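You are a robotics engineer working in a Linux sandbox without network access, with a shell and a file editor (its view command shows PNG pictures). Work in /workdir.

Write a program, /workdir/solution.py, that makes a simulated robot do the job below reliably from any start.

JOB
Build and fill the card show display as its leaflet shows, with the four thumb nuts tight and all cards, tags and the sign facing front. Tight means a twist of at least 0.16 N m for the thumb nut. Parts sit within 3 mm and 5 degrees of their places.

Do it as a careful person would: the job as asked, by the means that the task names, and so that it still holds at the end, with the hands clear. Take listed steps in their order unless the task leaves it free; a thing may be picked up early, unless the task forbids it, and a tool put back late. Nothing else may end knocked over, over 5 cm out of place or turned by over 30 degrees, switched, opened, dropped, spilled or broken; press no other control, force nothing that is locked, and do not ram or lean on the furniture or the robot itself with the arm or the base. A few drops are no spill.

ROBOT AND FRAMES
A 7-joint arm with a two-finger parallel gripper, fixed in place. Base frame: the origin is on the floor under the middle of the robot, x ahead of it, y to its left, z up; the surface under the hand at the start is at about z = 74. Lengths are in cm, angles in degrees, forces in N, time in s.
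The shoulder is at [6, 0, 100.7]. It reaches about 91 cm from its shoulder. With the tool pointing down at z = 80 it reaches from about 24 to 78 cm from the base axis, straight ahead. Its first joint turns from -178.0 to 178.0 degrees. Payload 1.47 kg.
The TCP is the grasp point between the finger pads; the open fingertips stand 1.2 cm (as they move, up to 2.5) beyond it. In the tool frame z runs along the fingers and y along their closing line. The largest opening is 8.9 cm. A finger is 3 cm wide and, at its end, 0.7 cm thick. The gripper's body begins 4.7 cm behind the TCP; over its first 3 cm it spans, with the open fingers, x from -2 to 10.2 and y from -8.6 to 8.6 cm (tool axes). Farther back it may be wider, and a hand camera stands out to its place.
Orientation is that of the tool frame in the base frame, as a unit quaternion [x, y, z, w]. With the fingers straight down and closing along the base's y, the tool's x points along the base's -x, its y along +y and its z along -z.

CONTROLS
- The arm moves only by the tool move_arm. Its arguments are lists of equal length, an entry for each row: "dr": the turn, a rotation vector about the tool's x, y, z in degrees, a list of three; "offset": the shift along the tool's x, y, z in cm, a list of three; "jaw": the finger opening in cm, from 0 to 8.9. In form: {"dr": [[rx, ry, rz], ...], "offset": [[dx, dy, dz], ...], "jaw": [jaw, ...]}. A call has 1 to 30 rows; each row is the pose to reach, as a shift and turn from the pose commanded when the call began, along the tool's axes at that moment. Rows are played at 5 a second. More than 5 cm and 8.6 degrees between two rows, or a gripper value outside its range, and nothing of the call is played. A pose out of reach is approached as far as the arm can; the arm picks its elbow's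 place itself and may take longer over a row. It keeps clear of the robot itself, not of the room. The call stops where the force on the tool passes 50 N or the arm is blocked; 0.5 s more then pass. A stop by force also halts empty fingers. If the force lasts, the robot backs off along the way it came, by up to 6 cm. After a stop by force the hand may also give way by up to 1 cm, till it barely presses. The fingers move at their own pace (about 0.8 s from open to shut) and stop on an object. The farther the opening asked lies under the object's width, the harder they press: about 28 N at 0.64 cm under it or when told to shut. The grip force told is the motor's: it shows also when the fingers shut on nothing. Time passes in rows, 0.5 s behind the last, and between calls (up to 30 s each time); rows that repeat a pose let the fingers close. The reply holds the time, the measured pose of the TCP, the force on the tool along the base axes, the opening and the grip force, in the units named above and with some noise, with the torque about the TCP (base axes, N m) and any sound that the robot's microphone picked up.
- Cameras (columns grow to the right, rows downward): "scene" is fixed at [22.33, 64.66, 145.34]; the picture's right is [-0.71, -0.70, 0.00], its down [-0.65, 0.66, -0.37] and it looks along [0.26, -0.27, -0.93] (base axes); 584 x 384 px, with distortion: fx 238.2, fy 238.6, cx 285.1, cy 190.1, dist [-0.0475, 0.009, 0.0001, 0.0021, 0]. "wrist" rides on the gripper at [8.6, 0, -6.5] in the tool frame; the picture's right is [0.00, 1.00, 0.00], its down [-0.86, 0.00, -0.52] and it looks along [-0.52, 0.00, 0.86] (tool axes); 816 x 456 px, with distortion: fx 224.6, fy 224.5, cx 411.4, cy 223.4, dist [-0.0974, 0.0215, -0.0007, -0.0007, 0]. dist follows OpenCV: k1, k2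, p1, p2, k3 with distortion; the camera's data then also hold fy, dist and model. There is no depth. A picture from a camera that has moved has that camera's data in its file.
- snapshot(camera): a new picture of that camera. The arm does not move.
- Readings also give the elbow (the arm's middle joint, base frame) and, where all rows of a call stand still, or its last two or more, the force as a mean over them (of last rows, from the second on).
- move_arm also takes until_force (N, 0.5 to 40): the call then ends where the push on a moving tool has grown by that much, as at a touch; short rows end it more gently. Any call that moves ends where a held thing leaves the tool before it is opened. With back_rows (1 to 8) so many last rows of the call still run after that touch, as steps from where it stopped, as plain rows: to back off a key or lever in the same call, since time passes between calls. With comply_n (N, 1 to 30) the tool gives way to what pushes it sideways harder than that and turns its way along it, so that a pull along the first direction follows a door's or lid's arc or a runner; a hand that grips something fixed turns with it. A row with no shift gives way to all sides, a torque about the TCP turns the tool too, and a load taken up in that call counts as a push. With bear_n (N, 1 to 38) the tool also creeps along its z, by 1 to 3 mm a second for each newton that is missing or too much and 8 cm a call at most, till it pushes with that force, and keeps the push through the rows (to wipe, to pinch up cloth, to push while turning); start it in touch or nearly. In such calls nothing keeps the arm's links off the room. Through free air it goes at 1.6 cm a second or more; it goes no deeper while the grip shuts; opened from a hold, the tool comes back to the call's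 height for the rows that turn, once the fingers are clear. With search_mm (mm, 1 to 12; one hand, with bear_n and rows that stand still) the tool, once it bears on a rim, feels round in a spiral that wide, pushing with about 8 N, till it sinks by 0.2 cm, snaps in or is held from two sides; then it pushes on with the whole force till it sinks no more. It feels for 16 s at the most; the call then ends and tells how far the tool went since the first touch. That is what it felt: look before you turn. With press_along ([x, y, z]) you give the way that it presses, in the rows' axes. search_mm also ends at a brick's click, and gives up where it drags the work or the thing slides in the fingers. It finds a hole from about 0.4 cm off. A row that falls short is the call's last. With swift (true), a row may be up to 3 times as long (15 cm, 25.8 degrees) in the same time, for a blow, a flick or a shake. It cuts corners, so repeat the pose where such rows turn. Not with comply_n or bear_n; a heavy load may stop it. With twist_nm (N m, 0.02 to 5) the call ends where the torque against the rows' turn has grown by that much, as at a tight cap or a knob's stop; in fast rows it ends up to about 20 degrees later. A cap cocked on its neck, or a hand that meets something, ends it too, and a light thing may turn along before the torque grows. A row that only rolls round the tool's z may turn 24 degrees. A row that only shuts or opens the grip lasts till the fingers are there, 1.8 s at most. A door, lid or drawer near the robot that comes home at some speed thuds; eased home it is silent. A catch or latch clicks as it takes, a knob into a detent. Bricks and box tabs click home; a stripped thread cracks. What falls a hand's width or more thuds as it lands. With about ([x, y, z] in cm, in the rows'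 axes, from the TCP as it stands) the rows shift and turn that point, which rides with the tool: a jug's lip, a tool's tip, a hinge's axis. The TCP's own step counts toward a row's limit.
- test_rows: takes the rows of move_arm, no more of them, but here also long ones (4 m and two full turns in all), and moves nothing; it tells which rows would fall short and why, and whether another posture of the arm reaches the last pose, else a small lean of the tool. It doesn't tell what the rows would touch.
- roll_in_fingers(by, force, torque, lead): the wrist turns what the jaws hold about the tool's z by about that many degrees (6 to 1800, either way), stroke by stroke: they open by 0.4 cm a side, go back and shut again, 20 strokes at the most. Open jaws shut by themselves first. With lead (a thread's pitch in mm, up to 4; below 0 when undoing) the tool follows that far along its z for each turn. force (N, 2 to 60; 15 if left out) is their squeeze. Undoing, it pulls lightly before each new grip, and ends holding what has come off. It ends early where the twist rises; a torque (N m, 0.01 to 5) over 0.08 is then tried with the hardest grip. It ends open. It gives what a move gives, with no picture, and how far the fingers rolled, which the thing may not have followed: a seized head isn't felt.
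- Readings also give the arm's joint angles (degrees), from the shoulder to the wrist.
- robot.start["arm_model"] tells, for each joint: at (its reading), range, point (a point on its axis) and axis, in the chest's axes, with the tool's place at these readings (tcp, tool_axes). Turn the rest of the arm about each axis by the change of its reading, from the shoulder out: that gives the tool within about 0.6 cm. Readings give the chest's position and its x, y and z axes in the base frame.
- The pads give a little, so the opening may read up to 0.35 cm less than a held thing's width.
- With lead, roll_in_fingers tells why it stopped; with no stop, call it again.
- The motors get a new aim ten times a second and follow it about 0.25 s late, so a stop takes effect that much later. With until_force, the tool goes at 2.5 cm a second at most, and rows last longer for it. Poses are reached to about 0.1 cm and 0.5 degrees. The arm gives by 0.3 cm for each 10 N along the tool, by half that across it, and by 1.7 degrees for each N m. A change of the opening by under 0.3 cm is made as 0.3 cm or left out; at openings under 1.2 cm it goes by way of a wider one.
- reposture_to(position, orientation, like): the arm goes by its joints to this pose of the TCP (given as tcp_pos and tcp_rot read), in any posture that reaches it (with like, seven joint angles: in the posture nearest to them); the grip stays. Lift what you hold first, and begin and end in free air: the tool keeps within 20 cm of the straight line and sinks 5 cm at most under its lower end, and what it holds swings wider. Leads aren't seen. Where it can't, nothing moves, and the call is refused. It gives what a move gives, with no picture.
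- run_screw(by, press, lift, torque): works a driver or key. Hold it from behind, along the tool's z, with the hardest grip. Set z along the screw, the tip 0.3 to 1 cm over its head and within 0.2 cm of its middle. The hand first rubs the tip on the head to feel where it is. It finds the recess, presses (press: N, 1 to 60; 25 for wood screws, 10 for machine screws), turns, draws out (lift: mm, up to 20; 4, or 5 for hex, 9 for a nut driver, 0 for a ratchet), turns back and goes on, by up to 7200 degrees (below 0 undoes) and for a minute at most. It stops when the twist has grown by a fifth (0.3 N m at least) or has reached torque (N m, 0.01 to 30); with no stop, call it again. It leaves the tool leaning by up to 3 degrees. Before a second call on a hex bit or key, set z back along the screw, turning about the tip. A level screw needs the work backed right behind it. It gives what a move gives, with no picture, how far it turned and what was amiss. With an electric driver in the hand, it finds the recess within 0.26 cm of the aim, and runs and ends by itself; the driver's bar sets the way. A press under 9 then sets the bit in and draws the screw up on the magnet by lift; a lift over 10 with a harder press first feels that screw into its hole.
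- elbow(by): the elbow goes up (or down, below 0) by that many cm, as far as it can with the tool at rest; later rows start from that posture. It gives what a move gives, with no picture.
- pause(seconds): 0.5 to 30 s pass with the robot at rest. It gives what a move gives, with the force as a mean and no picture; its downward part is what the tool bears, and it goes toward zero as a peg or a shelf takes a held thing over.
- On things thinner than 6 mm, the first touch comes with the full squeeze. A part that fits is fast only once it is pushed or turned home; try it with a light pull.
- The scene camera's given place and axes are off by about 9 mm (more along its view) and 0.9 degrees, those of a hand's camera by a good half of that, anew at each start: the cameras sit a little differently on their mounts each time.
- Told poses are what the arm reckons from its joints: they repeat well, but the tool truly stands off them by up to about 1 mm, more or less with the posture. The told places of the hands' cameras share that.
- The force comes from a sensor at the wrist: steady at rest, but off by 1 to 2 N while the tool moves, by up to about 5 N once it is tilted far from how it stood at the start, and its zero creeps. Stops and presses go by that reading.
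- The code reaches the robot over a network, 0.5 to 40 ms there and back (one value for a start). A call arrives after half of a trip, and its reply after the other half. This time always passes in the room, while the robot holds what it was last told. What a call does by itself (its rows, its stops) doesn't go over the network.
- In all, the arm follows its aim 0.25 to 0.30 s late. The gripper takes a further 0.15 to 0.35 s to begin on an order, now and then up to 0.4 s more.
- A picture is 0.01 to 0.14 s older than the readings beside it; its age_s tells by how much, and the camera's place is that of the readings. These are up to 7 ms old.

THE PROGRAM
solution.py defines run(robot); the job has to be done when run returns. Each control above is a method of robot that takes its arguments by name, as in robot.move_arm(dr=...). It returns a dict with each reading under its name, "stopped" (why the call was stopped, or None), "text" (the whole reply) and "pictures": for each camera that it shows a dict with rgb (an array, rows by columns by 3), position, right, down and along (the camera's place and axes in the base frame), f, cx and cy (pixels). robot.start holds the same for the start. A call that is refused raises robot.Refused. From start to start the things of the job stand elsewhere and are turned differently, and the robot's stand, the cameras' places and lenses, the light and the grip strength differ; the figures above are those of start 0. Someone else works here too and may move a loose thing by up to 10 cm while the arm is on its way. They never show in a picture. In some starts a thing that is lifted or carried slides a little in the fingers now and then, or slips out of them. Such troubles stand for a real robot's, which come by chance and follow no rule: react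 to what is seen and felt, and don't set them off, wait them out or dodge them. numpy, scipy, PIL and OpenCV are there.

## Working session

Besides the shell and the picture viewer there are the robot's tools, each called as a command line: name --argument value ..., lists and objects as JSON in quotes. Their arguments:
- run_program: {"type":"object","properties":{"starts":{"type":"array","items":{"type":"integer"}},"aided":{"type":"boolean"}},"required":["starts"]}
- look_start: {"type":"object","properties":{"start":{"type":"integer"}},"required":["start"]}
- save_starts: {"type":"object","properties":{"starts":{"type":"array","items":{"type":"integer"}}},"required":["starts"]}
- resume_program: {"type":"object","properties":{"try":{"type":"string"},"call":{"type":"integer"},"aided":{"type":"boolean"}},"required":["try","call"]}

Start 0 reads:
clock: 0.0
tcp_pos: [46.55, 8.76, 100.05]
tcp_rot: [-0.001, 1.0, 0.001, 0.0]
wrist_force: [0.0, 0.0, 0.0]
moment: [0.0, 0.0, 0.0]
gripper_width: 8.87
finger_force: 0.1
joint angles: [92.6, -36.7, -65.2, 121.6, -33.6, 78.1, -139.7]
elbow: [11.49, -15.49, 125.51]
chest position: [0.01, -0.01, 100.68]
chest axes: [[1.0, 0.0, 0.0], [0.0, 1.0, 0.0], [0.0, 0.0, 1.0]]
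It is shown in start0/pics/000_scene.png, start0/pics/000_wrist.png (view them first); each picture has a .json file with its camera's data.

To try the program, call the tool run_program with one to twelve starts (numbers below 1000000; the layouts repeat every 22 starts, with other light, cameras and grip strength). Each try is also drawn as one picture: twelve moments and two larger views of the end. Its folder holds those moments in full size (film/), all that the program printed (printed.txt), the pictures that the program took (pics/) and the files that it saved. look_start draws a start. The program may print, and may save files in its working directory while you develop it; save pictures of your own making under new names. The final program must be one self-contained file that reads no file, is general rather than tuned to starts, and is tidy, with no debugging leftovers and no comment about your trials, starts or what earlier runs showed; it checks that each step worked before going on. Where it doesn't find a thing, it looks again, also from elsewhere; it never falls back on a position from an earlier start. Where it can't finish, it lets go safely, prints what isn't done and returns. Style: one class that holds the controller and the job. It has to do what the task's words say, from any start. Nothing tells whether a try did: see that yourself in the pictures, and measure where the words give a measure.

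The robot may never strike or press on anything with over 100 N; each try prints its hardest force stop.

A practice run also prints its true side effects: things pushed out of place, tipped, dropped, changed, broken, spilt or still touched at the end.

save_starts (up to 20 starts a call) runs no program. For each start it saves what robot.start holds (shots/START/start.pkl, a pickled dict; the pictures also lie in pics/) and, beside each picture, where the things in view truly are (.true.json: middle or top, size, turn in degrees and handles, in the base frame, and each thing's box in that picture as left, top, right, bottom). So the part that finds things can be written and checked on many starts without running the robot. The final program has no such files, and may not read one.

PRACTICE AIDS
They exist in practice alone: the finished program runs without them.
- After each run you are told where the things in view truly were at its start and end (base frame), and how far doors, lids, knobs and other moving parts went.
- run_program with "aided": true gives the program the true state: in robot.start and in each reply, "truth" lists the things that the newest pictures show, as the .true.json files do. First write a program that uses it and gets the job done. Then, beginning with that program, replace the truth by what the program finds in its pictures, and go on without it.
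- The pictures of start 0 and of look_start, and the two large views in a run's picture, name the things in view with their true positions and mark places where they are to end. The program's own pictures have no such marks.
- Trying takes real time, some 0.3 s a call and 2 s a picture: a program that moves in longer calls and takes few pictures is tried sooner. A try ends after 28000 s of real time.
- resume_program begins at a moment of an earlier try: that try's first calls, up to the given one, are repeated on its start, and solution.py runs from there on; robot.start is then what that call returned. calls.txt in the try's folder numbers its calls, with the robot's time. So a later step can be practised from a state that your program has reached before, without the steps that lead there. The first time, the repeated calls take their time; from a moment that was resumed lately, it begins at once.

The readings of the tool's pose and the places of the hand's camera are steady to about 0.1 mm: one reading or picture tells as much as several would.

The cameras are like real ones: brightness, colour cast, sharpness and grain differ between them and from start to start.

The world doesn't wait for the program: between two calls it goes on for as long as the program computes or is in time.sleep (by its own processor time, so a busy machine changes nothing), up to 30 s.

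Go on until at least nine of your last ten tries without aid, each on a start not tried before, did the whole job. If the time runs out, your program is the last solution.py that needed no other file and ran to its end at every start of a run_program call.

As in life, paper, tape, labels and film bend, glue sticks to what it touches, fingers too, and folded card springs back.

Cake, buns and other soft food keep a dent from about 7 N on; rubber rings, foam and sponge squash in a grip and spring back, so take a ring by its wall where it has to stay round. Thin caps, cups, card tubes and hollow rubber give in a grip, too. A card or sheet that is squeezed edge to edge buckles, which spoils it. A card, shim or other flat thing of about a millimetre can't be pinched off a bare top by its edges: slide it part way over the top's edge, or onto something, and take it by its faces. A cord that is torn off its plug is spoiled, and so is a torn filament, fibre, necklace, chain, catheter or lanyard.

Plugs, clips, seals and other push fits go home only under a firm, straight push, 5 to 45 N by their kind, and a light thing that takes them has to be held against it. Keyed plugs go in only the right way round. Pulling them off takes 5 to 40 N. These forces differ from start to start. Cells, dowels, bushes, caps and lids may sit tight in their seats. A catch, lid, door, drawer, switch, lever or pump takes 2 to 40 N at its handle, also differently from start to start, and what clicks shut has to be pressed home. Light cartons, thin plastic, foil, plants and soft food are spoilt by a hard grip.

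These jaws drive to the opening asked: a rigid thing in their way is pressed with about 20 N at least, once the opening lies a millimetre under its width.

```bash
cd /workdir; ls -laR . | head -50; cat start0/pics/*.json; nproc; free -g; python3 -c "import numpy, scipy, cv2, PIL; print(numpy.__version__, scipy.__version__, cv2.__version__, PIL.__version__)"; python3 --version
```

```text
.:
total 16
drwxr-xr-x  4 agent agent 4096 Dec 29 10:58 .
drwxr-xr-x 22 root  root  4096 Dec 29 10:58 ..
drwxr-xr-x  2 agent agent 4096 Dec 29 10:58 pics
drwxr-xr-x  3 agent agent 4096 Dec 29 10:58 start0

./pics:
total 8
drwxr-xr-x 2 agent agent 4096 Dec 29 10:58 .
drwxr-xr-x 4 agent agent 4096 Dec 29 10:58 ..

./start0:
total 12
drwxr-xr-x 3 agent agent 4096 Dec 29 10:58 .
drwxr-xr-x 4 agent agent 4096 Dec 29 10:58 ..
drwxr-xr-x 2 agent agent 4096 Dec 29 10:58 pics

./start0/pics:
total 872
drwxr-xr-x 2 agent agent   4096 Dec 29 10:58 .
drwxr-xr-x 3 agent agent   4096 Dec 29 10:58 ..
-rw-r--r-- 1 agent agent    274 Jan  1  1970 000_scene.json
-rw-r--r-- 1 agent agent 342914 Jan  1  1970 000_scene.png
-rw-r--r-- 1 agent agent    271 Jan  1  1970 000_wrist.json
-rw-r--r-- 1 agent agent 529156 Jan  1  1970 000_wrist.png
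{"position": [22.33, 64.66, 145.34], "right": [-0.7095, -0.7047, 0.0], "down": [-0.6535, 0.6579, -0.3743], "along": [0.2638, -0.2656, -0.9273], "f": 238.2, "cx": 285.1, "cy": 190.1, "fy": 238.6, "dist": [-0.0475, 0.009, 0.0001, 0.0021, 0], "model": "radial", "age_s": 0.102}{"position": [37.9, 8.76, 106.52], "right": [-0.0032, 1.0, 0.0017], "down": [0.8566, 0.0019, 0.5158], "along": [0.5158, 0.0031, -0.8566], "f": 224.6, "cx": 411.4, "cy": 223.4, "fy": 224.5, "dist": [-0.0974, 0.0215, -0.0007, -0.0007, 0], "model": "radial", "age_s": 0.019}2
               total        used        free      shared  buff/cache   available
Mem:               3           0           3           0           0           3
Swap:              0           0           0
2.3.5 1.16.1 4.12.0 12.3.0
Python 3.13.15
```

View /workdir/start0/pics/000_scene.png

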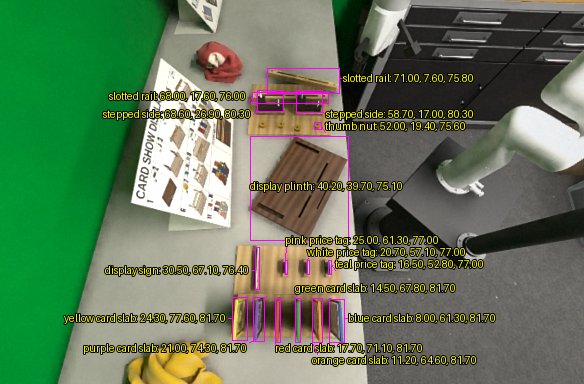

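View /workdir/start0/pics/000_wrist.png

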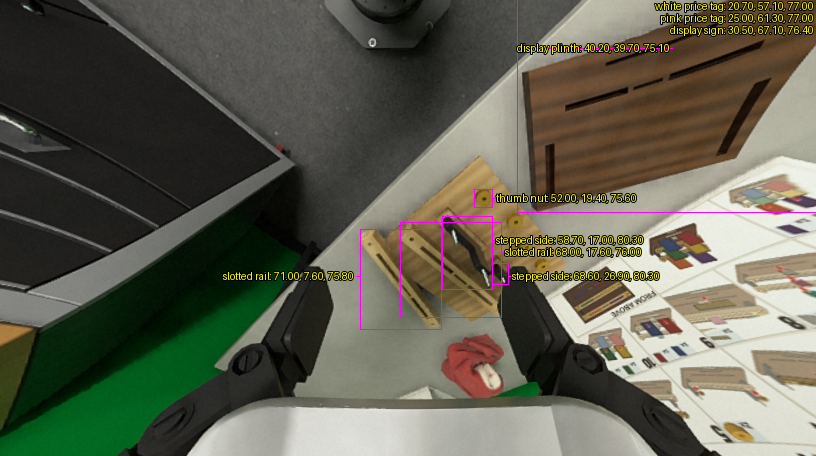

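save_starts --starts '[0,1,2,3,4,5,6,7,8,9,10,11,12,13,14,15,16,17,18,19]'

```text
shots/0: start.pkl, pics/000_scene.true.json, pics/000_wrist.true.json
shots/1: start.pkl, pics/000_scene.true.json, pics/000_wrist.true.json
shots/2: start.pkl, pics/000_scene.true.json, pics/000_wrist.true.json
shots/3: start.pkl, pics/000_scene.true.json, pics/000_wrist.true.json
shots/4: start.pkl, pics/000_scene.true.json, pics/000_wrist.true.json
shots/5: start.pkl, pics/000_scene.true.json, pics/000_wrist.true.json
shots/6: start.pkl, pics/000_scene.true.json, pics/000_wrist.true.json
shots/7: start.pkl, pics/000_scene.true.json, pics/000_wrist.true.json
shots/8: start.pkl, pics/000_scene.true.json, pics/000_wrist.true.json
shots/9: start.pkl, pics/000_scene.true.json, pics/000_wrist.true.json
shots/10: start.pkl, pics/000_scene.true.json, pics/000_wrist.true.json
shots/11: start.pkl, pics/000_scene.true.json, pics/000_wrist.true.json
shots/12: start.pkl, pics/000_scene.true.json, pics/000_wrist.true.json
shots/13: start.pkl, pics/000_scene.true.json, pics/000_wrist.true.json
shots/14: start.pkl, pics/000_scene.true.json, pics/000_wrist.true.json
shots/15: start.pkl, pics/000_scene.true.json, pics/000_wrist.true.json
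shots/16: start.pkl, pics/000_scene.true.json, pics/000_wrist.true.json
shots/17: start.pkl, pics/000_scene.true.json, pics/000_wrist.true.json
shots/18: start.pkl, pics/000_scene.true.json, pics/000_wrist.true.json
shots/19: start.pkl, pics/000_scene.true.json, pics/000_wrist.true.json
```

look_start --start 1

```text
clock: 0.0
tcp_pos: [44.62, 29.32, 100.82]
tcp_rot: [-0.001, 1.0, 0.0, 0.0]
wrist_force: [0.0, 0.0, 0.0]
moment: [0.0, 0.0, 0.0]
gripper_width: 8.87
finger_force: 0.1
joint angles: [32.8, 1.6, 4.5, 108.3, -0.2, 70.2, -142.8]
elbow: [10.89, 3.6, 129.8]
chest position: [-0.03, 0.0, 100.69]
chest axes: [[1.0, 0.0, 0.0], [0.0, 1.0, 0.0], [0.0, 0.0, 1.0]]
pictures: runs/002_start1/pics/000_scene.png, runs/002_start1/pics/000_wrist.png
```

```bash
cd /workdir; cat shots/0/pics/000_scene.true.json; echo; cat shots/0/pics/000_wrist.true.json; echo; ls shots/0 shots/0/pics; python3 -c "
import pickle
s=pickle.load(open('shots/0/start.pkl','rb'))
for k,v in s.items():
    if k=='pictures':
        for c,p in v.items():
            print(c,{a:(b if a!='rgb' else b.shape) for a,b in p.items()})
    else: print(k,v)
"
```

```text
{"time_s": 0.0, "things": [{"name": "display plinth", "centre": [40.2, 39.7, 75.1], "size": [30.0, 20.0, 2.2], "yaw": -72.0, "tilt": 0, "foot_top_z": [74.0, 76.2], "box": [250, 136, 348, 240]}, {"name": "slotted rail", "centre": [68.0, 17.6, 76.0], "size": [28.4, 2.8, 2.2], "yaw": 45.0, "tilt": 0, "foot_top_z": [74.9, 77.1], "box": [252, 92, 328, 103]}, {"name": "slotted rail", "centre": [71.0, 7.6, 75.8], "size": [28.4, 2.8, 2.2], "yaw": 27.0, "tilt": 7, "foot_top_z": [74.0, 77.7], "box": [267, 68, 339, 93]}, {"name": "stepped side", "centre": [58.7, 17.0, 80.3], "size": [1.2, 9.0, 10.8], "yaw": -45.0, "tilt": 0, "foot_top_z": [74.9, 85.7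], "box": [296, 90, 322, 112]}, {"name": "stepped side", "centre": [68.6, 26.9, 80.3], "size": [1.2, 9.0, 10.8], "yaw": -45.0, "tilt": 0, "foot_top_z": [74.9, 85.7], "box": [257, 90, 283, 111]}, {"name": "red card slab", "centre": [17.7, 71.1, 81.7], "size": [8.0, 0.6, 13.6], "yaw": -45.0, "tilt": 0, "foot_top_z": [74.9, 88.5], "box": [275, 298, 280, 342]}, {"name": "blue card slab", "centre": [8.0, 61.3, 81.7], "size": [8.0, 0.6, 13.6], "yaw": -45.0, "tilt": 0, "foot_top_z": [74.9, 88.5], "box": [329, 299, 344, 342]}, {"name": "yellow card slab", "centre": [24.3, 77.6, 81.7], "size": [8.0, 0.6, 13.6], "yaw": -45.0, "tilt": 0, "foot_top_z": [74.9, 88.5], "box": [232, 297, 247, 340]}, {"name": "green card slab", "centre": [14.5, 67.8, 81.7], "size": [8.0, 0.6, 13.6], "yaw": -45.0, "tilt": 0, "foot_top_z": [74.9, 88.5], "box": [295, 298, 300, 342]}, {"name": "purple card slab", "centre": [21.0, 74.3, 81.7], "size": [8.0, 0.6, 13.6], "yaw": -45.0, "tilt": 0, "foot_top_z": [74.9, 88.5], "box": [253, 297, 264, 341]}, {"name": "orange card slab", "centre": [11.2, 64.6, 81.7], "size": [8.0, 0.6, 13.6], "yaw": -45.0, "tilt": 0, "foot_top_z": [74.9, 88.5], "box": [312, 298, 322, 342]}, {"name": "white price tag", "centre": [20.7, 57.1, 77.0], "size": [3.4, 0.3, 4.2], "yaw": -45.0, "tilt": 0, "foot_top_z": [74.9, 79.1], "box": [307, 260, 309, 274]}, {"name": "pink price tag", "centre": [25.0, 61.3, 77.0], "size": [3.4, 0.3, 4.2], "yaw": -45.0, "tilt": 0, "foot_top_z": [74.9, 79.1], "box": [285, 260, 287, 274]}, {"name": "teal price tag", "centre": [16.5, 52.8, 77.0], "size": [3.4, 0.3, 4.2], "yaw": -45.0, "tilt": 0, "foot_top_z": [74.9, 79.1], "box": [328, 260, 331, 274]}, {"name": "display sign", "centre": [30.5, 67.1, 76.4], "size": [11.0, 0.3, 3.0], "yaw": -45.0, "tilt": 0, "foot_top_z":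 [74.9, 77.9], "box": [255, 247, 259, 289]}, {"name": "thumb nut", "centre": [52.0, 19.4, 75.6], "size": [2.5, 2.5, 1.5], "yaw": 135.0, "tilt": 0, "foot_top_z": [74.9, 76.4], "box": [314, 122, 321, 129]}]}
{"time_s": 0.0, "things": [{"name": "display plinth", "centre": [40.2, 39.7, 75.1], "size": [30.0, 20.0, 2.2], "yaw": -72.0, "tilt": 0, "foot_top_z": [74.0, 76.2], "box": [517, -120, 971, 212]}, {"name": "slotted rail", "centre": [68.0, 17.6, 76.0], "size": [28.4, 2.8, 2.2], "yaw": 45.0, "tilt": 0, "foot_top_z": [74.9, 77.1], "box": [400, 222, 501, 317]}, {"name": "slotted rail", "centre": [71.0, 7.6, 75.8], "size": [28.4, 2.8, 2.2], "yaw": 27.0, "tilt": 7, "foot_top_z": [74.0, 77.7], "box": [360, 229, 441, 329]}, {"name": "stepped side", "centre": [58.7, 17.0, 80.3], "size": [1.2, 9.0, 10.8], "yaw": -45.0, "tilt": 0, "foot_top_z": [74.9, 85.7], "box": [442, 216, 492, 289]}, {"name": "stepped side", "centre": [68.6, 26.9, 80.3], "size": [1.2, 9.0, 10.8], "yaw": -45.0, "tilt": 0, "foot_top_z": [74.9, 85.7], "box": [492, 263, 508, 284]}, {"name": "red card slab", "centre": [17.7, 71.1, 81.7], "size": [8.0, 0.6, 13.6], "yaw": -45.0, "tilt": 0, "foot_top_z": [74.9, 88.5]}, {"name": "blue card slab", "centre": [8.0, 61.3, 81.7], "size": [8.0, 0.6, 13.6], "yaw": -45.0, "tilt": 0, "foot_top_z": [74.9, 88.5]}, {"name": "yellow card slab", "centre": [24.3, 77.6, 81.7], "size": [8.0, 0.6, 13.6], "yaw": -45.0, "tilt": 0, "foot_top_z": [74.9, 88.5]}, {"name": "green card slab", "centre": [14.5, 67.8, 81.7], "size": [8.0, 0.6, 13.6], "yaw": -45.0, "tilt": 0, "foot_top_z": [74.9, 88.5]}, {"name": "purple card slab", "centre": [21.0, 74.3, 81.7], "size": [8.0, 0.6, 13.6], "yaw": -45.0, "tilt": 0, "foot_top_z": [74.9, 88.5]}, {"name": "orange card slab", "centre": [11.2, 64.6, 81.7],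 "size": [8.0, 0.6, 13.6], "yaw": -45.0, "tilt": 0, "foot_top_z": [74.9, 88.5]}, {"name": "white price tag", "centre": [20.7, 57.1, 77.0], "size": [3.4, 0.3, 4.2], "yaw": -45.0, "tilt": 0, "foot_top_z": [74.9, 79.1], "box": [1548, -562, 1686, -484]}, {"name": "pink price tag", "centre": [25.0, 61.3, 77.0], "size": [3.4, 0.3, 4.2], "yaw": -45.0, "tilt": 0, "foot_top_z": [74.9, 79.1], "box": [1314, -643, 2107, -229]}, {"name": "teal price tag", "centre": [16.5, 52.8, 77.0], "size": [3.4, 0.3, 4.2], "yaw": -45.0, "tilt": 0, "foot_top_z": [74.9, 79.1]}, {"name": "display sign", "centre": [30.5, 67.1, 76.4], "size": [11.0, 0.3, 3.0], "yaw": -45.0, "tilt": 0, "foot_top_z": [74.9, 77.9], "box": [958, -391, 1911, 33]}, {"name": "thumb nut", "centre": [52.0, 19.4, 75.6], "size": [2.5, 2.5, 1.5], "yaw": 135.0, "tilt": 0, "foot_top_z": [74.9, 76.4], "box": [474, 189, 492, 207]}]}
shots/0:
pics
start.pkl

shots/0/pics:
000_scene.json
000_scene.png
000_scene.true.json
000_wrist.json
000_wrist.png
000_wrist.true.json
stopped None
text clock: 0.0
tcp_pos: [46.55, 8.76, 100.05]
tcp_rot: [-0.001, 1.0, 0.001, 0.0]
wrist_force: [0.0, 0.0, 0.0]
moment: [0.0, 0.0, 0.0]
gripper_width: 8.87
finger_force: 0.1
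joint angles: [92.6, -36.7, -65.2, 121.6, -33.6, 78.1, -139.7]
elbow: [11.49, -15.49, 125.51]
chest position: [0.01, -0.01, 100.68]
chest axes: [[1.0, 0.0, 0.0], [0.0, 1.0, 0.0], [0.0, 0.0, 1.0]]
clock 0.0
tcp_pos [46.55, 8.76, 100.05]
tcp_rot [-0.001, 1.0, 0.001, 0.0]
wrist_force [0.0, 0.0, 0.0]
moment [0.0, 0.0, 0.0]
gripper_width 8.87
finger_force 0.1
joint angles [92.6, -36.7, -65.2, 121.6, -33.6, 78.1, -139.7]
elbow [11.49, -15.49, 125.51]
chest position [0.01, -0.01, 100.68]
chest axes [[1.0, 0.0, 0.0], [0.0, 1.0, 0.0], [0.0, 0.0, 1.0]]
scene {'position': array([ 22.33,  64.66, 145.34]), 'right': array([-0.7095, -0.7047,  0.    ]), 'down': array([-0.6535,  0.6579, -0.3743]), 'along': array([ 0.2638, -0.2656, -0.9273]), 'f': 238.2, 'cx': 285.1, 'cy': 190.1, 'fy': 238.6, 'dist': array([-0.0475,  0.009 ,  0.0001,  0.0021,  0.    ]), 'model': 'radial', 'age_s': 0.102, 'rgb': (384, 584, 3)}
wrist {'position': array([ 37.9 ,   8.76, 106.52]), 'right': array([-0.0032,  1.    ,  0.0017]), 'down': array([0.8566, 0.0019, 0.5158]), 'along': array([ 0.5158,  0.0031, -0.8566]), 'f': 224.6, 'cx': 411.4, 'cy': 223.4, 'fy': 224.5, 'dist': array([-0.0974,  0.0215, -0.0007, -0.0007,  0.    ]), 'model': 'radial', 'age_s': 0.019, 'rgb': (456, 816, 3)}
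arm_model {'at': [92.62, -36.73, -65.18, 121.62, -33.63, 78.05, -139.67], 'range': [[-175.0, 175.0], [-116.0, 118.0], [-175.0, 175.0], [-3.0, 181.0], [-175.0, 175.0], [-95.0, 178.0], [-175.0, 175.0]], 'point': [[6.0, 0.0, 0.0], [6.0, 0.0, 0.0], [6.8, -17.51, 23.48], [11.48, -15.52, 24.8], [40.79, 3.81, 24.04], [40.79, 3.81, 24.04], [46.57, 8.75, 14.34]], 'axis': [[0.0, 0.0, 1.0], [-0.999, -0.0458, 0.0], [0.0274, -0.5975, 0.8014], [-0.4526, 0.7074, 0.5429], [0.7446, 0.6348, -0.2064], [-0.6486, 0.7611, 0.0011], [-0.0002, 0.0012, -1.0]], 'slides': [False, False, False, False, False, False, False], 'tcp': [46.56, 8.77, -0.64], 'tool_axes': [[-1.0, -0.0019, 0.0002], [-0.0019, 1.0, 0.0012], [-0.0002, 0.0012, -1.0]]}
```

View /workdir/runs/002_start1/pics/000_scene.png

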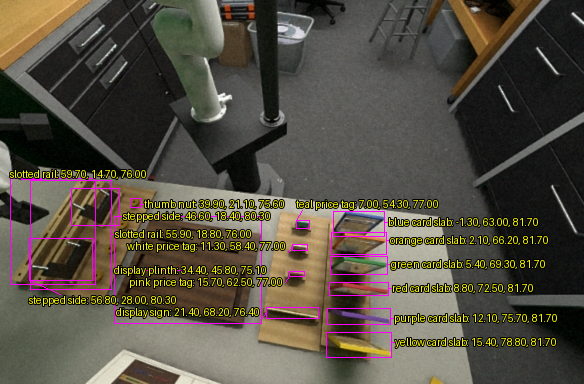

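View /workdir/runs/002_start1/pics/000_wrist.png

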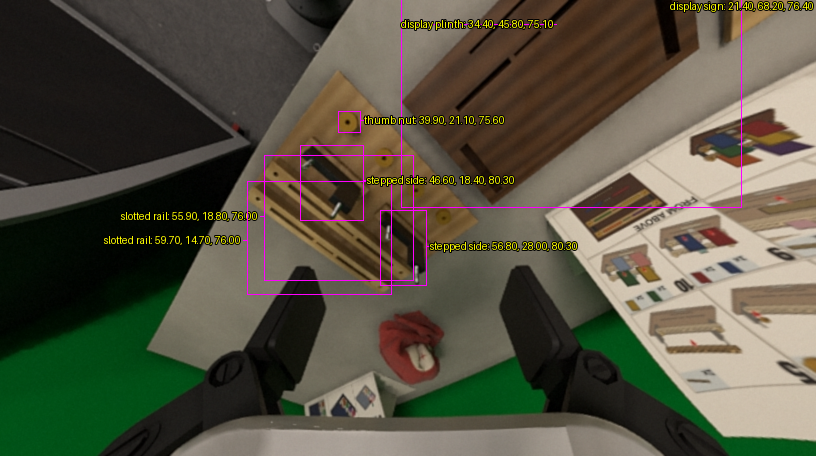

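save_starts --starts '[20,21,22,23]'

```text
shots/20: start.pkl, pics/000_scene.true.json, pics/000_wrist.true.json
shots/21: start.pkl, pics/000_scene.true.json, pics/000_wrist.true.json
shots/22: start.pkl, pics/000_scene.true.json, pics/000_wrist.true.json
shots/23: start.pkl, pics/000_scene.true.json, pics/000_wrist.true.json
```

```bash
cd /workdir; mkdir -p dev view; cat > dev/overview.py <<'E'
import pickle, json, numpy as np, cv2
for s in range(24):
    st=pickle.load(open(f'shots/{s}/start.pkl','rb'))
    th={}
    for c in ('scene','wrist'):
        for t in json.load(open(f'shots/{s}/pics/000_{c}.true.json'))['things']:
            th[(t['name'],tuple(t['centre']))]=t
    p=st['pictures']['scene']
    print('START',s,'tcp',st['tcp_pos'],'cam',p['position'],p['along'],p['f'],p['rgb'].shape, 'wf',st['pictures']['wrist']['f'], 'chest', st['chest position'])
    for k,t in th.items():
        print('   ',t['name'],t['centre'],t['size'],t['yaw'],t['tilt'],t['foot_top_z'], {a:b for a,b in t.items() if a not in('name','centre','size','yaw','tilt','foot_top_z','box')})
ims=[cv2.cvtColor(pickle.load(open(f'shots/{s}/start.pkl','rb'))['pictures']['scene']['rgb'],cv2.COLOR_RGB2BGR) for s in range(24)]
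for k in range(2):
    rows=[np.hstack([cv2.putText(cv2.resize(ims[k*12+r*3+c],(584,384)),str(k*12+r*3+c),(5,25),0,1,(0,0,255),2) for c in range(3)]) for r in range(4)]
    cv2.imwrite(f'view/scenes{k}.png',np.vstack(rows))
E
python3 dev/overview.py > dev/overview.txt; grep START dev/overview.txt; sed -n 18,90p dev/overview.txt
```

```text
START 0 tcp [46.55, 8.76, 100.05] cam [ 22.33  64.66 145.34] [ 0.2638 -0.2656 -0.9273] 238.2 (384, 584, 3) wf 224.6 chest [0.01, -0.01, 100.68]
START 1 tcp [44.62, 29.32, 100.82] cam [ 21.64  64.52 129.4 ] [-0.2818 -0.3709 -0.8849] 212.3 (384, 584, 3) wf 224.6 chest [-0.03, 0.0, 100.69]
START 2 tcp [41.4, 20.63, 105.58] cam [ 39.53 -49.38 145.52] [-0.3672  0.4862 -0.793 ] 256.1 (384, 584, 3) wf 224.6 chest [0.01, -0.0, 100.69]
START 3 tcp [37.73, 10.48, 108.61] cam [ 40.08  49.64 145.31] [ 0.0636 -0.2812 -0.9575] 219.2 (384, 584, 3) wf 224.6 chest [0.01, 0.0, 100.7]
START 4 tcp [31.2, 25.99, 100.35] cam [ 39.59  49.54 145.41] [-0.3195 -0.3589 -0.877 ] 251.3 (384, 584, 3) wf 224.6 chest [0.0, -0.01, 100.71]
START 5 tcp [37.74, 10.39, 107.87] cam [ 39.81  49.69 145.31] [-0.1543 -0.2472 -0.9566] 250.2 (384, 584, 3) wf 224.6 chest [-0.01, 0.0, 100.69]
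START 6 tcp [13.43, 47.92, 99.6] cam [ 39.64  49.83 129.32] [-0.2801 -0.1307 -0.951 ] 240.4 (384, 584, 3) wf 224.6 chest [-0.0, -0.0, 100.71]
START 7 tcp [40.6, 34.68, 106.95] cam [ 40.55 -49.24 145.66] [ 0.4311  0.5914 -0.6815] 239.6 (384, 584, 3) wf 224.6 chest [0.0, -0.01, 100.72]
START 8 tcp [45.29, -28.31, 104.16] cam [  5.74 -49.58 145.58] [ 0.578   0.3314 -0.7457] 298.5 (384, 584, 3) wf 224.6 chest [0.02, -0.0, 100.7]
START 9 tcp [25.12, 25.93, 104.08] cam [ 21.5   64.51 145.46] [-0.3891 -0.3827 -0.838 ] 221.7 (384, 584, 3) wf 224.6 chest [-0.0, -0.0, 100.69]
START 10 tcp [44.92, 11.1, 100.39] cam [ 21.84 -64.15 129.59] [-0.1183  0.6637 -0.7386] 276.5 (384, 584, 3) wf 224.6 chest [0.01, -0.0, 100.71]
START 11 tcp [29.27, -25.38, 101.55] cam [ 40.29  64.18 145.59] [ 0.2259 -0.6395 -0.7348] 320.0 (384, 584, 3) wf 224.6 chest [-0.02, 0.01, 100.71]
START 12 tcp [26.9, 32.35, 102.16] cam [ 39.6   49.73 129.35] [-0.3118 -0.2079 -0.9271] 243.7 (384, 584, 3) wf 224.6 chest [0.0, -0.0, 100.7]
START 13 tcp [24.84, 34.4, 104.24] cam [ 22.26  64.7  145.32] [ 0.2026 -0.2301 -0.9519] 274.3 (384, 584, 3) wf 224.6 chest [-0.02, -0.01, 100.72]
START 14 tcp [46.34, 5.68, 104.23] cam [ 21.96  64.55 129.33] [-0.0292 -0.3507 -0.936 ] 212.3 (384, 584, 3) wf 224.6 chest [-0.0, -0.02, 100.7]
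START 15 tcp [7.83, 40.16, 104.47] cam [ 39.57  64.53 145.42] [-0.341  -0.3634 -0.867 ] 287.6 (384, 584, 3) wf 224.6 chest [-0.01, 0.01, 100.71]
START 16 tcp [23.86, 31.1, 105.27] cam [ 39.7   50.08 144.64] [-0.1518  0.0456 -0.9874] 238.6 (384, 584, 3) wf 224.6 chest [-0.0, -0.01, 100.71]
START 17 tcp [45.9, 6.05, 100.18] cam [  5.38  49.68 145.36] [ 0.2994 -0.2536 -0.9198] 241.9 (384, 584, 3) wf 224.6 chest [-0.01, 0.01, 100.72]
START 18 tcp [21.74, 36.83, 105.69] cam [  5.92 -49.46 129.83] [ 0.7204  0.4237 -0.5491] 248.7 (384, 584, 3) wf 224.6 chest [0.01, 0.0, 100.71]
START 19 tcp [36.74, 10.22, 103.89] cam [ 22.2  -49.38 129.43] [ 0.155   0.4856 -0.8604] 212.3 (384, 584, 3) wf 224.6 chest [0.02, -0.0, 100.69]
START 20 tcp [24.18, 45.71, 104.61] cam [ 22.29 -49.03 129.75] [ 0.2248  0.7581 -0.6122] 250.6 (384, 584, 3) wf 224.6 chest [-0.01, 0.0, 100.71]
START 21 tcp [46.21, 2.38, 103.55] cam [  5.64  49.94 145.43] [ 0.5042 -0.0503 -0.8621] 233.9 (384, 584, 3) wf 224.6 chest [0.0, -0.01, 100.7]
START 22 tcp [40.44, 34.91, 107.31] cam [ 22.34  64.93 129.3 ] [ 0.2638 -0.0503 -0.9633] 212.3 (384, 584, 3) wf 224.6 chest [0.0, -0.0, 100.7]
START 23 tcp [-2.78, 41.92, 102.87] cam [ 39.73  64.51 145.38] [-0.2097 -0.3825 -0.8999] 321.7 (384, 584, 3) wf 224.6 chest [-0.0, -0.02, 100.7]
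START 1 tcp [44.62, 29.32, 100.82] cam [ 21.64  64.52 129.4 ] [-0.2818 -0.3709 -0.8849] 212.3 (384, 584, 3) wf 224.6 chest [-0.03, 0.0, 100.69]
    display plinth [34.4, 45.8, 75.1] [30.0, 20.0, 2.2] -46.0 0 [74.0, 76.2] {}
    slotted rail [55.9, 18.8, 76.0] [28.4, 2.8, 2.2] 43.0 0 [74.9, 77.1] {}
    slotted rail [59.7, 14.7, 76.0] [28.4, 2.8, 2.2] 43.0 0 [74.9, 77.1] {}
    stepped side [46.6, 18.4, 80.3] [1.2, 9.0, 10.8] -47.0 0 [74.9, 85.7] {}
    stepped side [56.8, 28.0, 80.3] [1.2, 9.0, 10.8] -47.0 0 [74.9, 85.7] {}
    red card slab [8.8, 72.5, 81.7] [8.0, 0.6, 13.6] -47.0 0 [74.9, 88.5] {}
    blue card slab [-1.3, 63.0, 81.7] [8.0, 0.6, 13.6] -47.0 0 [74.9, 88.5] {}
    yellow card slab [15.4, 78.8, 81.7] [8.0, 0.6, 13.6] -47.0 0 [74.9, 88.5] {}
    green card slab [5.4, 69.3, 81.7] [8.0, 0.6, 13.6] -47.0 0 [74.9, 88.5] {}
    purple card slab [12.1, 75.7, 81.7] [8.0, 0.6, 13.6] -47.0 0 [74.9, 88.5] {}
    orange card slab [2.1, 66.2, 81.7] [8.0, 0.6, 13.6] -47.0 0 [74.9, 88.5] {}
    white price tag [11.3, 58.4, 77.0] [3.4, 0.3, 4.2] -47.0 0 [74.9, 79.1] {}
    pink price tag [15.7, 62.5, 77.0] [3.4, 0.3, 4.2] -47.0 0 [74.9, 79.1] {}
    teal price tag [7.0, 54.3, 77.0] [3.4, 0.3, 4.2] -47.0 0 [74.9, 79.1] {}
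    display sign [21.4, 68.2, 76.4] [11.0, 0.3, 3.0] -47.0 0 [74.9, 77.9] {}
    thumb nut [39.9, 21.1, 75.6] [2.5, 2.5, 1.5] 133.0 0 [74.9, 76.4] {}
START 2 tcp [41.4, 20.63, 105.58] cam [ 39.53 -49.38 145.52] [-0.3672  0.4862 -0.793 ] 256.1 (384, 584, 3) wf 224.6 chest [0.01, -0.0, 100.69]
    display plinth [45.8, 35.6, 75.1] [30.0, 20.0, 2.2] -149.0 0 [74.0, 76.2] {}
    slotted rail [69.5, 10.6, 76.0] [28.4, 2.8, 2.2] 56.0 0 [74.9, 77.1] {}
    slotted rail [74.2, 7.5, 76.0] [28.4, 2.8, 2.2] 56.0 0 [74.9, 77.1] {}
    stepped side [60.5, 8.3, 80.3] [1.2, 9.0, 10.8] -34.0 0 [74.9, 85.7] {}
    stepped side [68.4, 19.9, 80.3] [1.2, 9.0, 10.8] -34.0 0 [74.9, 85.7] {}
    red card slab [21.2, 60.1, 81.7] [8.0, 0.6, 13.6] -54.0 0 [74.9, 88.5] {}
    blue card slab [10.1, 51.9, 81.7] [8.0, 0.6, 13.6] -54.0 0 [74.9, 88.5] {}
    yellow card slab [28.7, 65.6, 81.7] [8.0, 0.6, 13.6] -54.0 0 [74.9, 88.5] {}
    green card slab [17.5, 57.4, 81.7] [8.0, 0.6, 13.6] -54.0 0 [74.9, 88.5] {}
    purple card slab [25.0, 62.8, 81.7] [8.0, 0.6, 13.6] -54.0 0 [74.9, 88.5] {}
    orange card slab [13.8, 54.6, 81.7] [8.0, 0.6, 13.6] -54.0 0 [74.9, 88.5] {}
    white price tag [22.1, 45.8, 77.0] [3.4, 0.3, 4.2] -54.0 0 [74.9, 79.1] {}
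    pink price tag [26.9, 49.4, 77.0] [3.4, 0.3, 4.2] -54.0 0 [74.9, 79.1] {}
    teal price tag [17.3, 42.3, 77.0] [3.4, 0.3, 4.2] -54.0 0 [74.9, 79.1] {}
    display sign [33.2, 54.3, 76.4] [11.0, 0.3, 3.0] -54.0 0 [74.9, 77.9] {}
    thumb nut [53.5, 9.5, 75.6] [2.5, 2.5, 1.5] 146.0 0 [74.9, 76.4] {}
START 3 tcp [37.73, 10.48, 108.61] cam [ 40.08  49.64 145.31] [ 0.0636 -0.2812 -0.9575] 219.2 (384, 584, 3) wf 224.6 chest [0.01, 0.0, 100.7]
    display plinth [45.5, 36.4, 75.1] [30.0, 20.0, 2.2] -50.0 0 [74.0, 76.2] {}
    slotted rail [68.3, 11.9, 76.0] [28.4, 2.8, 2.2] -131.0 0 [74.9, 77.1] {}
    slotted rail [71.0, 5.6, 76.0] [28.4, 2.8, 2.2] 43.0 0 [74.9, 77.1] {}
    stepped side [57.9, 9.4, 80.3] [1.2, 9.0, 10.8] -47.0 0 [74.9, 85.7] {}
    stepped side [68.2, 18.9, 80.3] [1.2, 9.0, 10.8] -47.0 0 [74.9, 85.7] {}
    red card slab [17.8, 62.6, 81.7] [8.0, 0.6, 13.6] -47.0 0 [74.9, 88.5] {}
    blue card slab [7.7, 53.1, 81.7] [8.0, 0.6, 13.6] -47.0 0 [74.9, 88.5] {}
    yellow card slab [24.5, 68.9, 81.7] [8.0, 0.6, 13.6] -47.0 0 [74.9, 88.5] {}
    green card slab [14.4, 59.4, 81.7] [8.0, 0.6, 13.6] -47.0 0 [74.9, 88.5] {}
    purple card slab [21.2, 65.7, 81.7] [8.0, 0.6, 13.6] -47.0 0 [74.9, 88.5] {}
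    orange card slab [11.1, 56.2, 81.7] [8.0, 0.6, 13.6] -47.0 0 [74.9, 88.5] {}
    white price tag [20.3, 48.5, 77.0] [3.4, 0.3, 4.2] -47.0 0 [74.9, 79.1] {}
    pink price tag [24.7, 52.6, 77.0] [3.4, 0.3, 4.2] -47.0 0 [74.9, 79.1] {}
    teal price tag [16.0, 44.4, 77.0] [3.4, 0.3, 4.2] -47.0 0 [74.9, 79.1] {}
    display sign [30.4, 58.2, 76.4] [11.0, 0.3, 3.0] -47.0 0 [74.9, 77.9] {}
    thumb nut [51.3, 12.1, 75.6] [2.5, 2.5, 1.5] 133.0 0 [74.9, 76.4] {}
START 4 tcp [31.2, 25.99, 100.35] cam [ 39.59  49.54 145.41] [-0.3195 -0.3589 -0.877 ] 251.3 (384, 584, 3) wf 224.6 chest [0.0, -0.01, 100.71]
    display plinth [42.4, 37.9, 75.1] [30.0, 20.0, 2.2] -125.0 0 [74.0, 76.2] {}
    slotted rail [64.5, 12.5, 76.0] [28.4, 2.8, 2.2] 43.0 0 [74.9, 77.1] {}
    slotted rail [65.1, 4.9, 76.0] [28.4, 2.8, 2.2] -144.0 0 [74.9, 77.1] {}
    stepped side [55.2, 12.3, 80.3] [1.2, 9.0, 10.8] -47.0 0 [74.9, 85.7] {}
    stepped side [65.5, 21.8, 80.3] [1.2, 9.0, 10.8] -47.0 0 [74.9, 85.7] {}
    red card slab [15.6, 64.3, 81.7] [8.0, 0.6, 13.6] -39.0 0 [74.9, 88.5] {}
    blue card slab [6.9, 53.5, 81.7] [8.0, 0.6, 13.6] -39.0 0 [74.9, 88.5] {}
    yellow card slab [21.4, 71.4, 81.7] [8.0, 0.6, 13.6] -39.0 0 [74.9, 88.5] {}
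    green card slab [12.7, 60.7, 81.7] [8.0, 0.6, 13.6] -39.0 0 [74.9, 88.5] {}
    purple card slab [18.5, 67.9, 81.7] [8.0, 0.6, 13.6] -39.0 0 [74.9, 88.5] {}
    orange card slab [9.8, 57.1, 81.7] [8.0, 0.6, 13.6] -39.0 0 [74.9, 88.5] {}
    white price tag [20.0, 50.7, 77.0] [3.4, 0.3, 4.2] -39.0 0 [74.9, 79.1] {}
    pink price tag [23.8, 55.3, 77.0] [3.4, 0.3, 4.2] -39.0 0 [74.9, 79.1] {}
    teal price tag [16.3, 46.0, 77.0] [3.4, 0.3, 4.2] -39.0 0 [74.9, 79.1] {}
    display sign [28.7, 61.7, 76.4] [11.0, 0.3, 3.0] -39.0 0 [74.9, 77.9] {}
    thumb nut [47.7, 14.1, 75.6] [2.5, 2.5, 1.5] -136.0 0 [74.9, 76.4] {}
START 5 tcp [37.74, 10.39, 107.87] cam [ 39.81  49.69 145.31] [-0.1543 -0.2472 -0.9566] 250.2 (384, 584, 3) wf 224.6 chest [-0.01, 0.0, 100.69]
    display plinth [30.3, 34.4, 75.1] [30.0, 20.0, 2.2] -38.0 0 [74.0, 76.2] {}
    slotted rail [60.0, 12.1, 76.0] [28.4, 2.8, 2.2] 48.0 0 [74.9, 77.1] {}
    slotted rail [66.3, 10.7, 76.0] [28.4, 2.8, 2.2] 44.0 0 [74.9, 77.1] {}
    stepped side [50.8, 11.1, 80.3] [1.2, 9.0, 10.8] -42.0 0 [74.9, 85.7] {}
```

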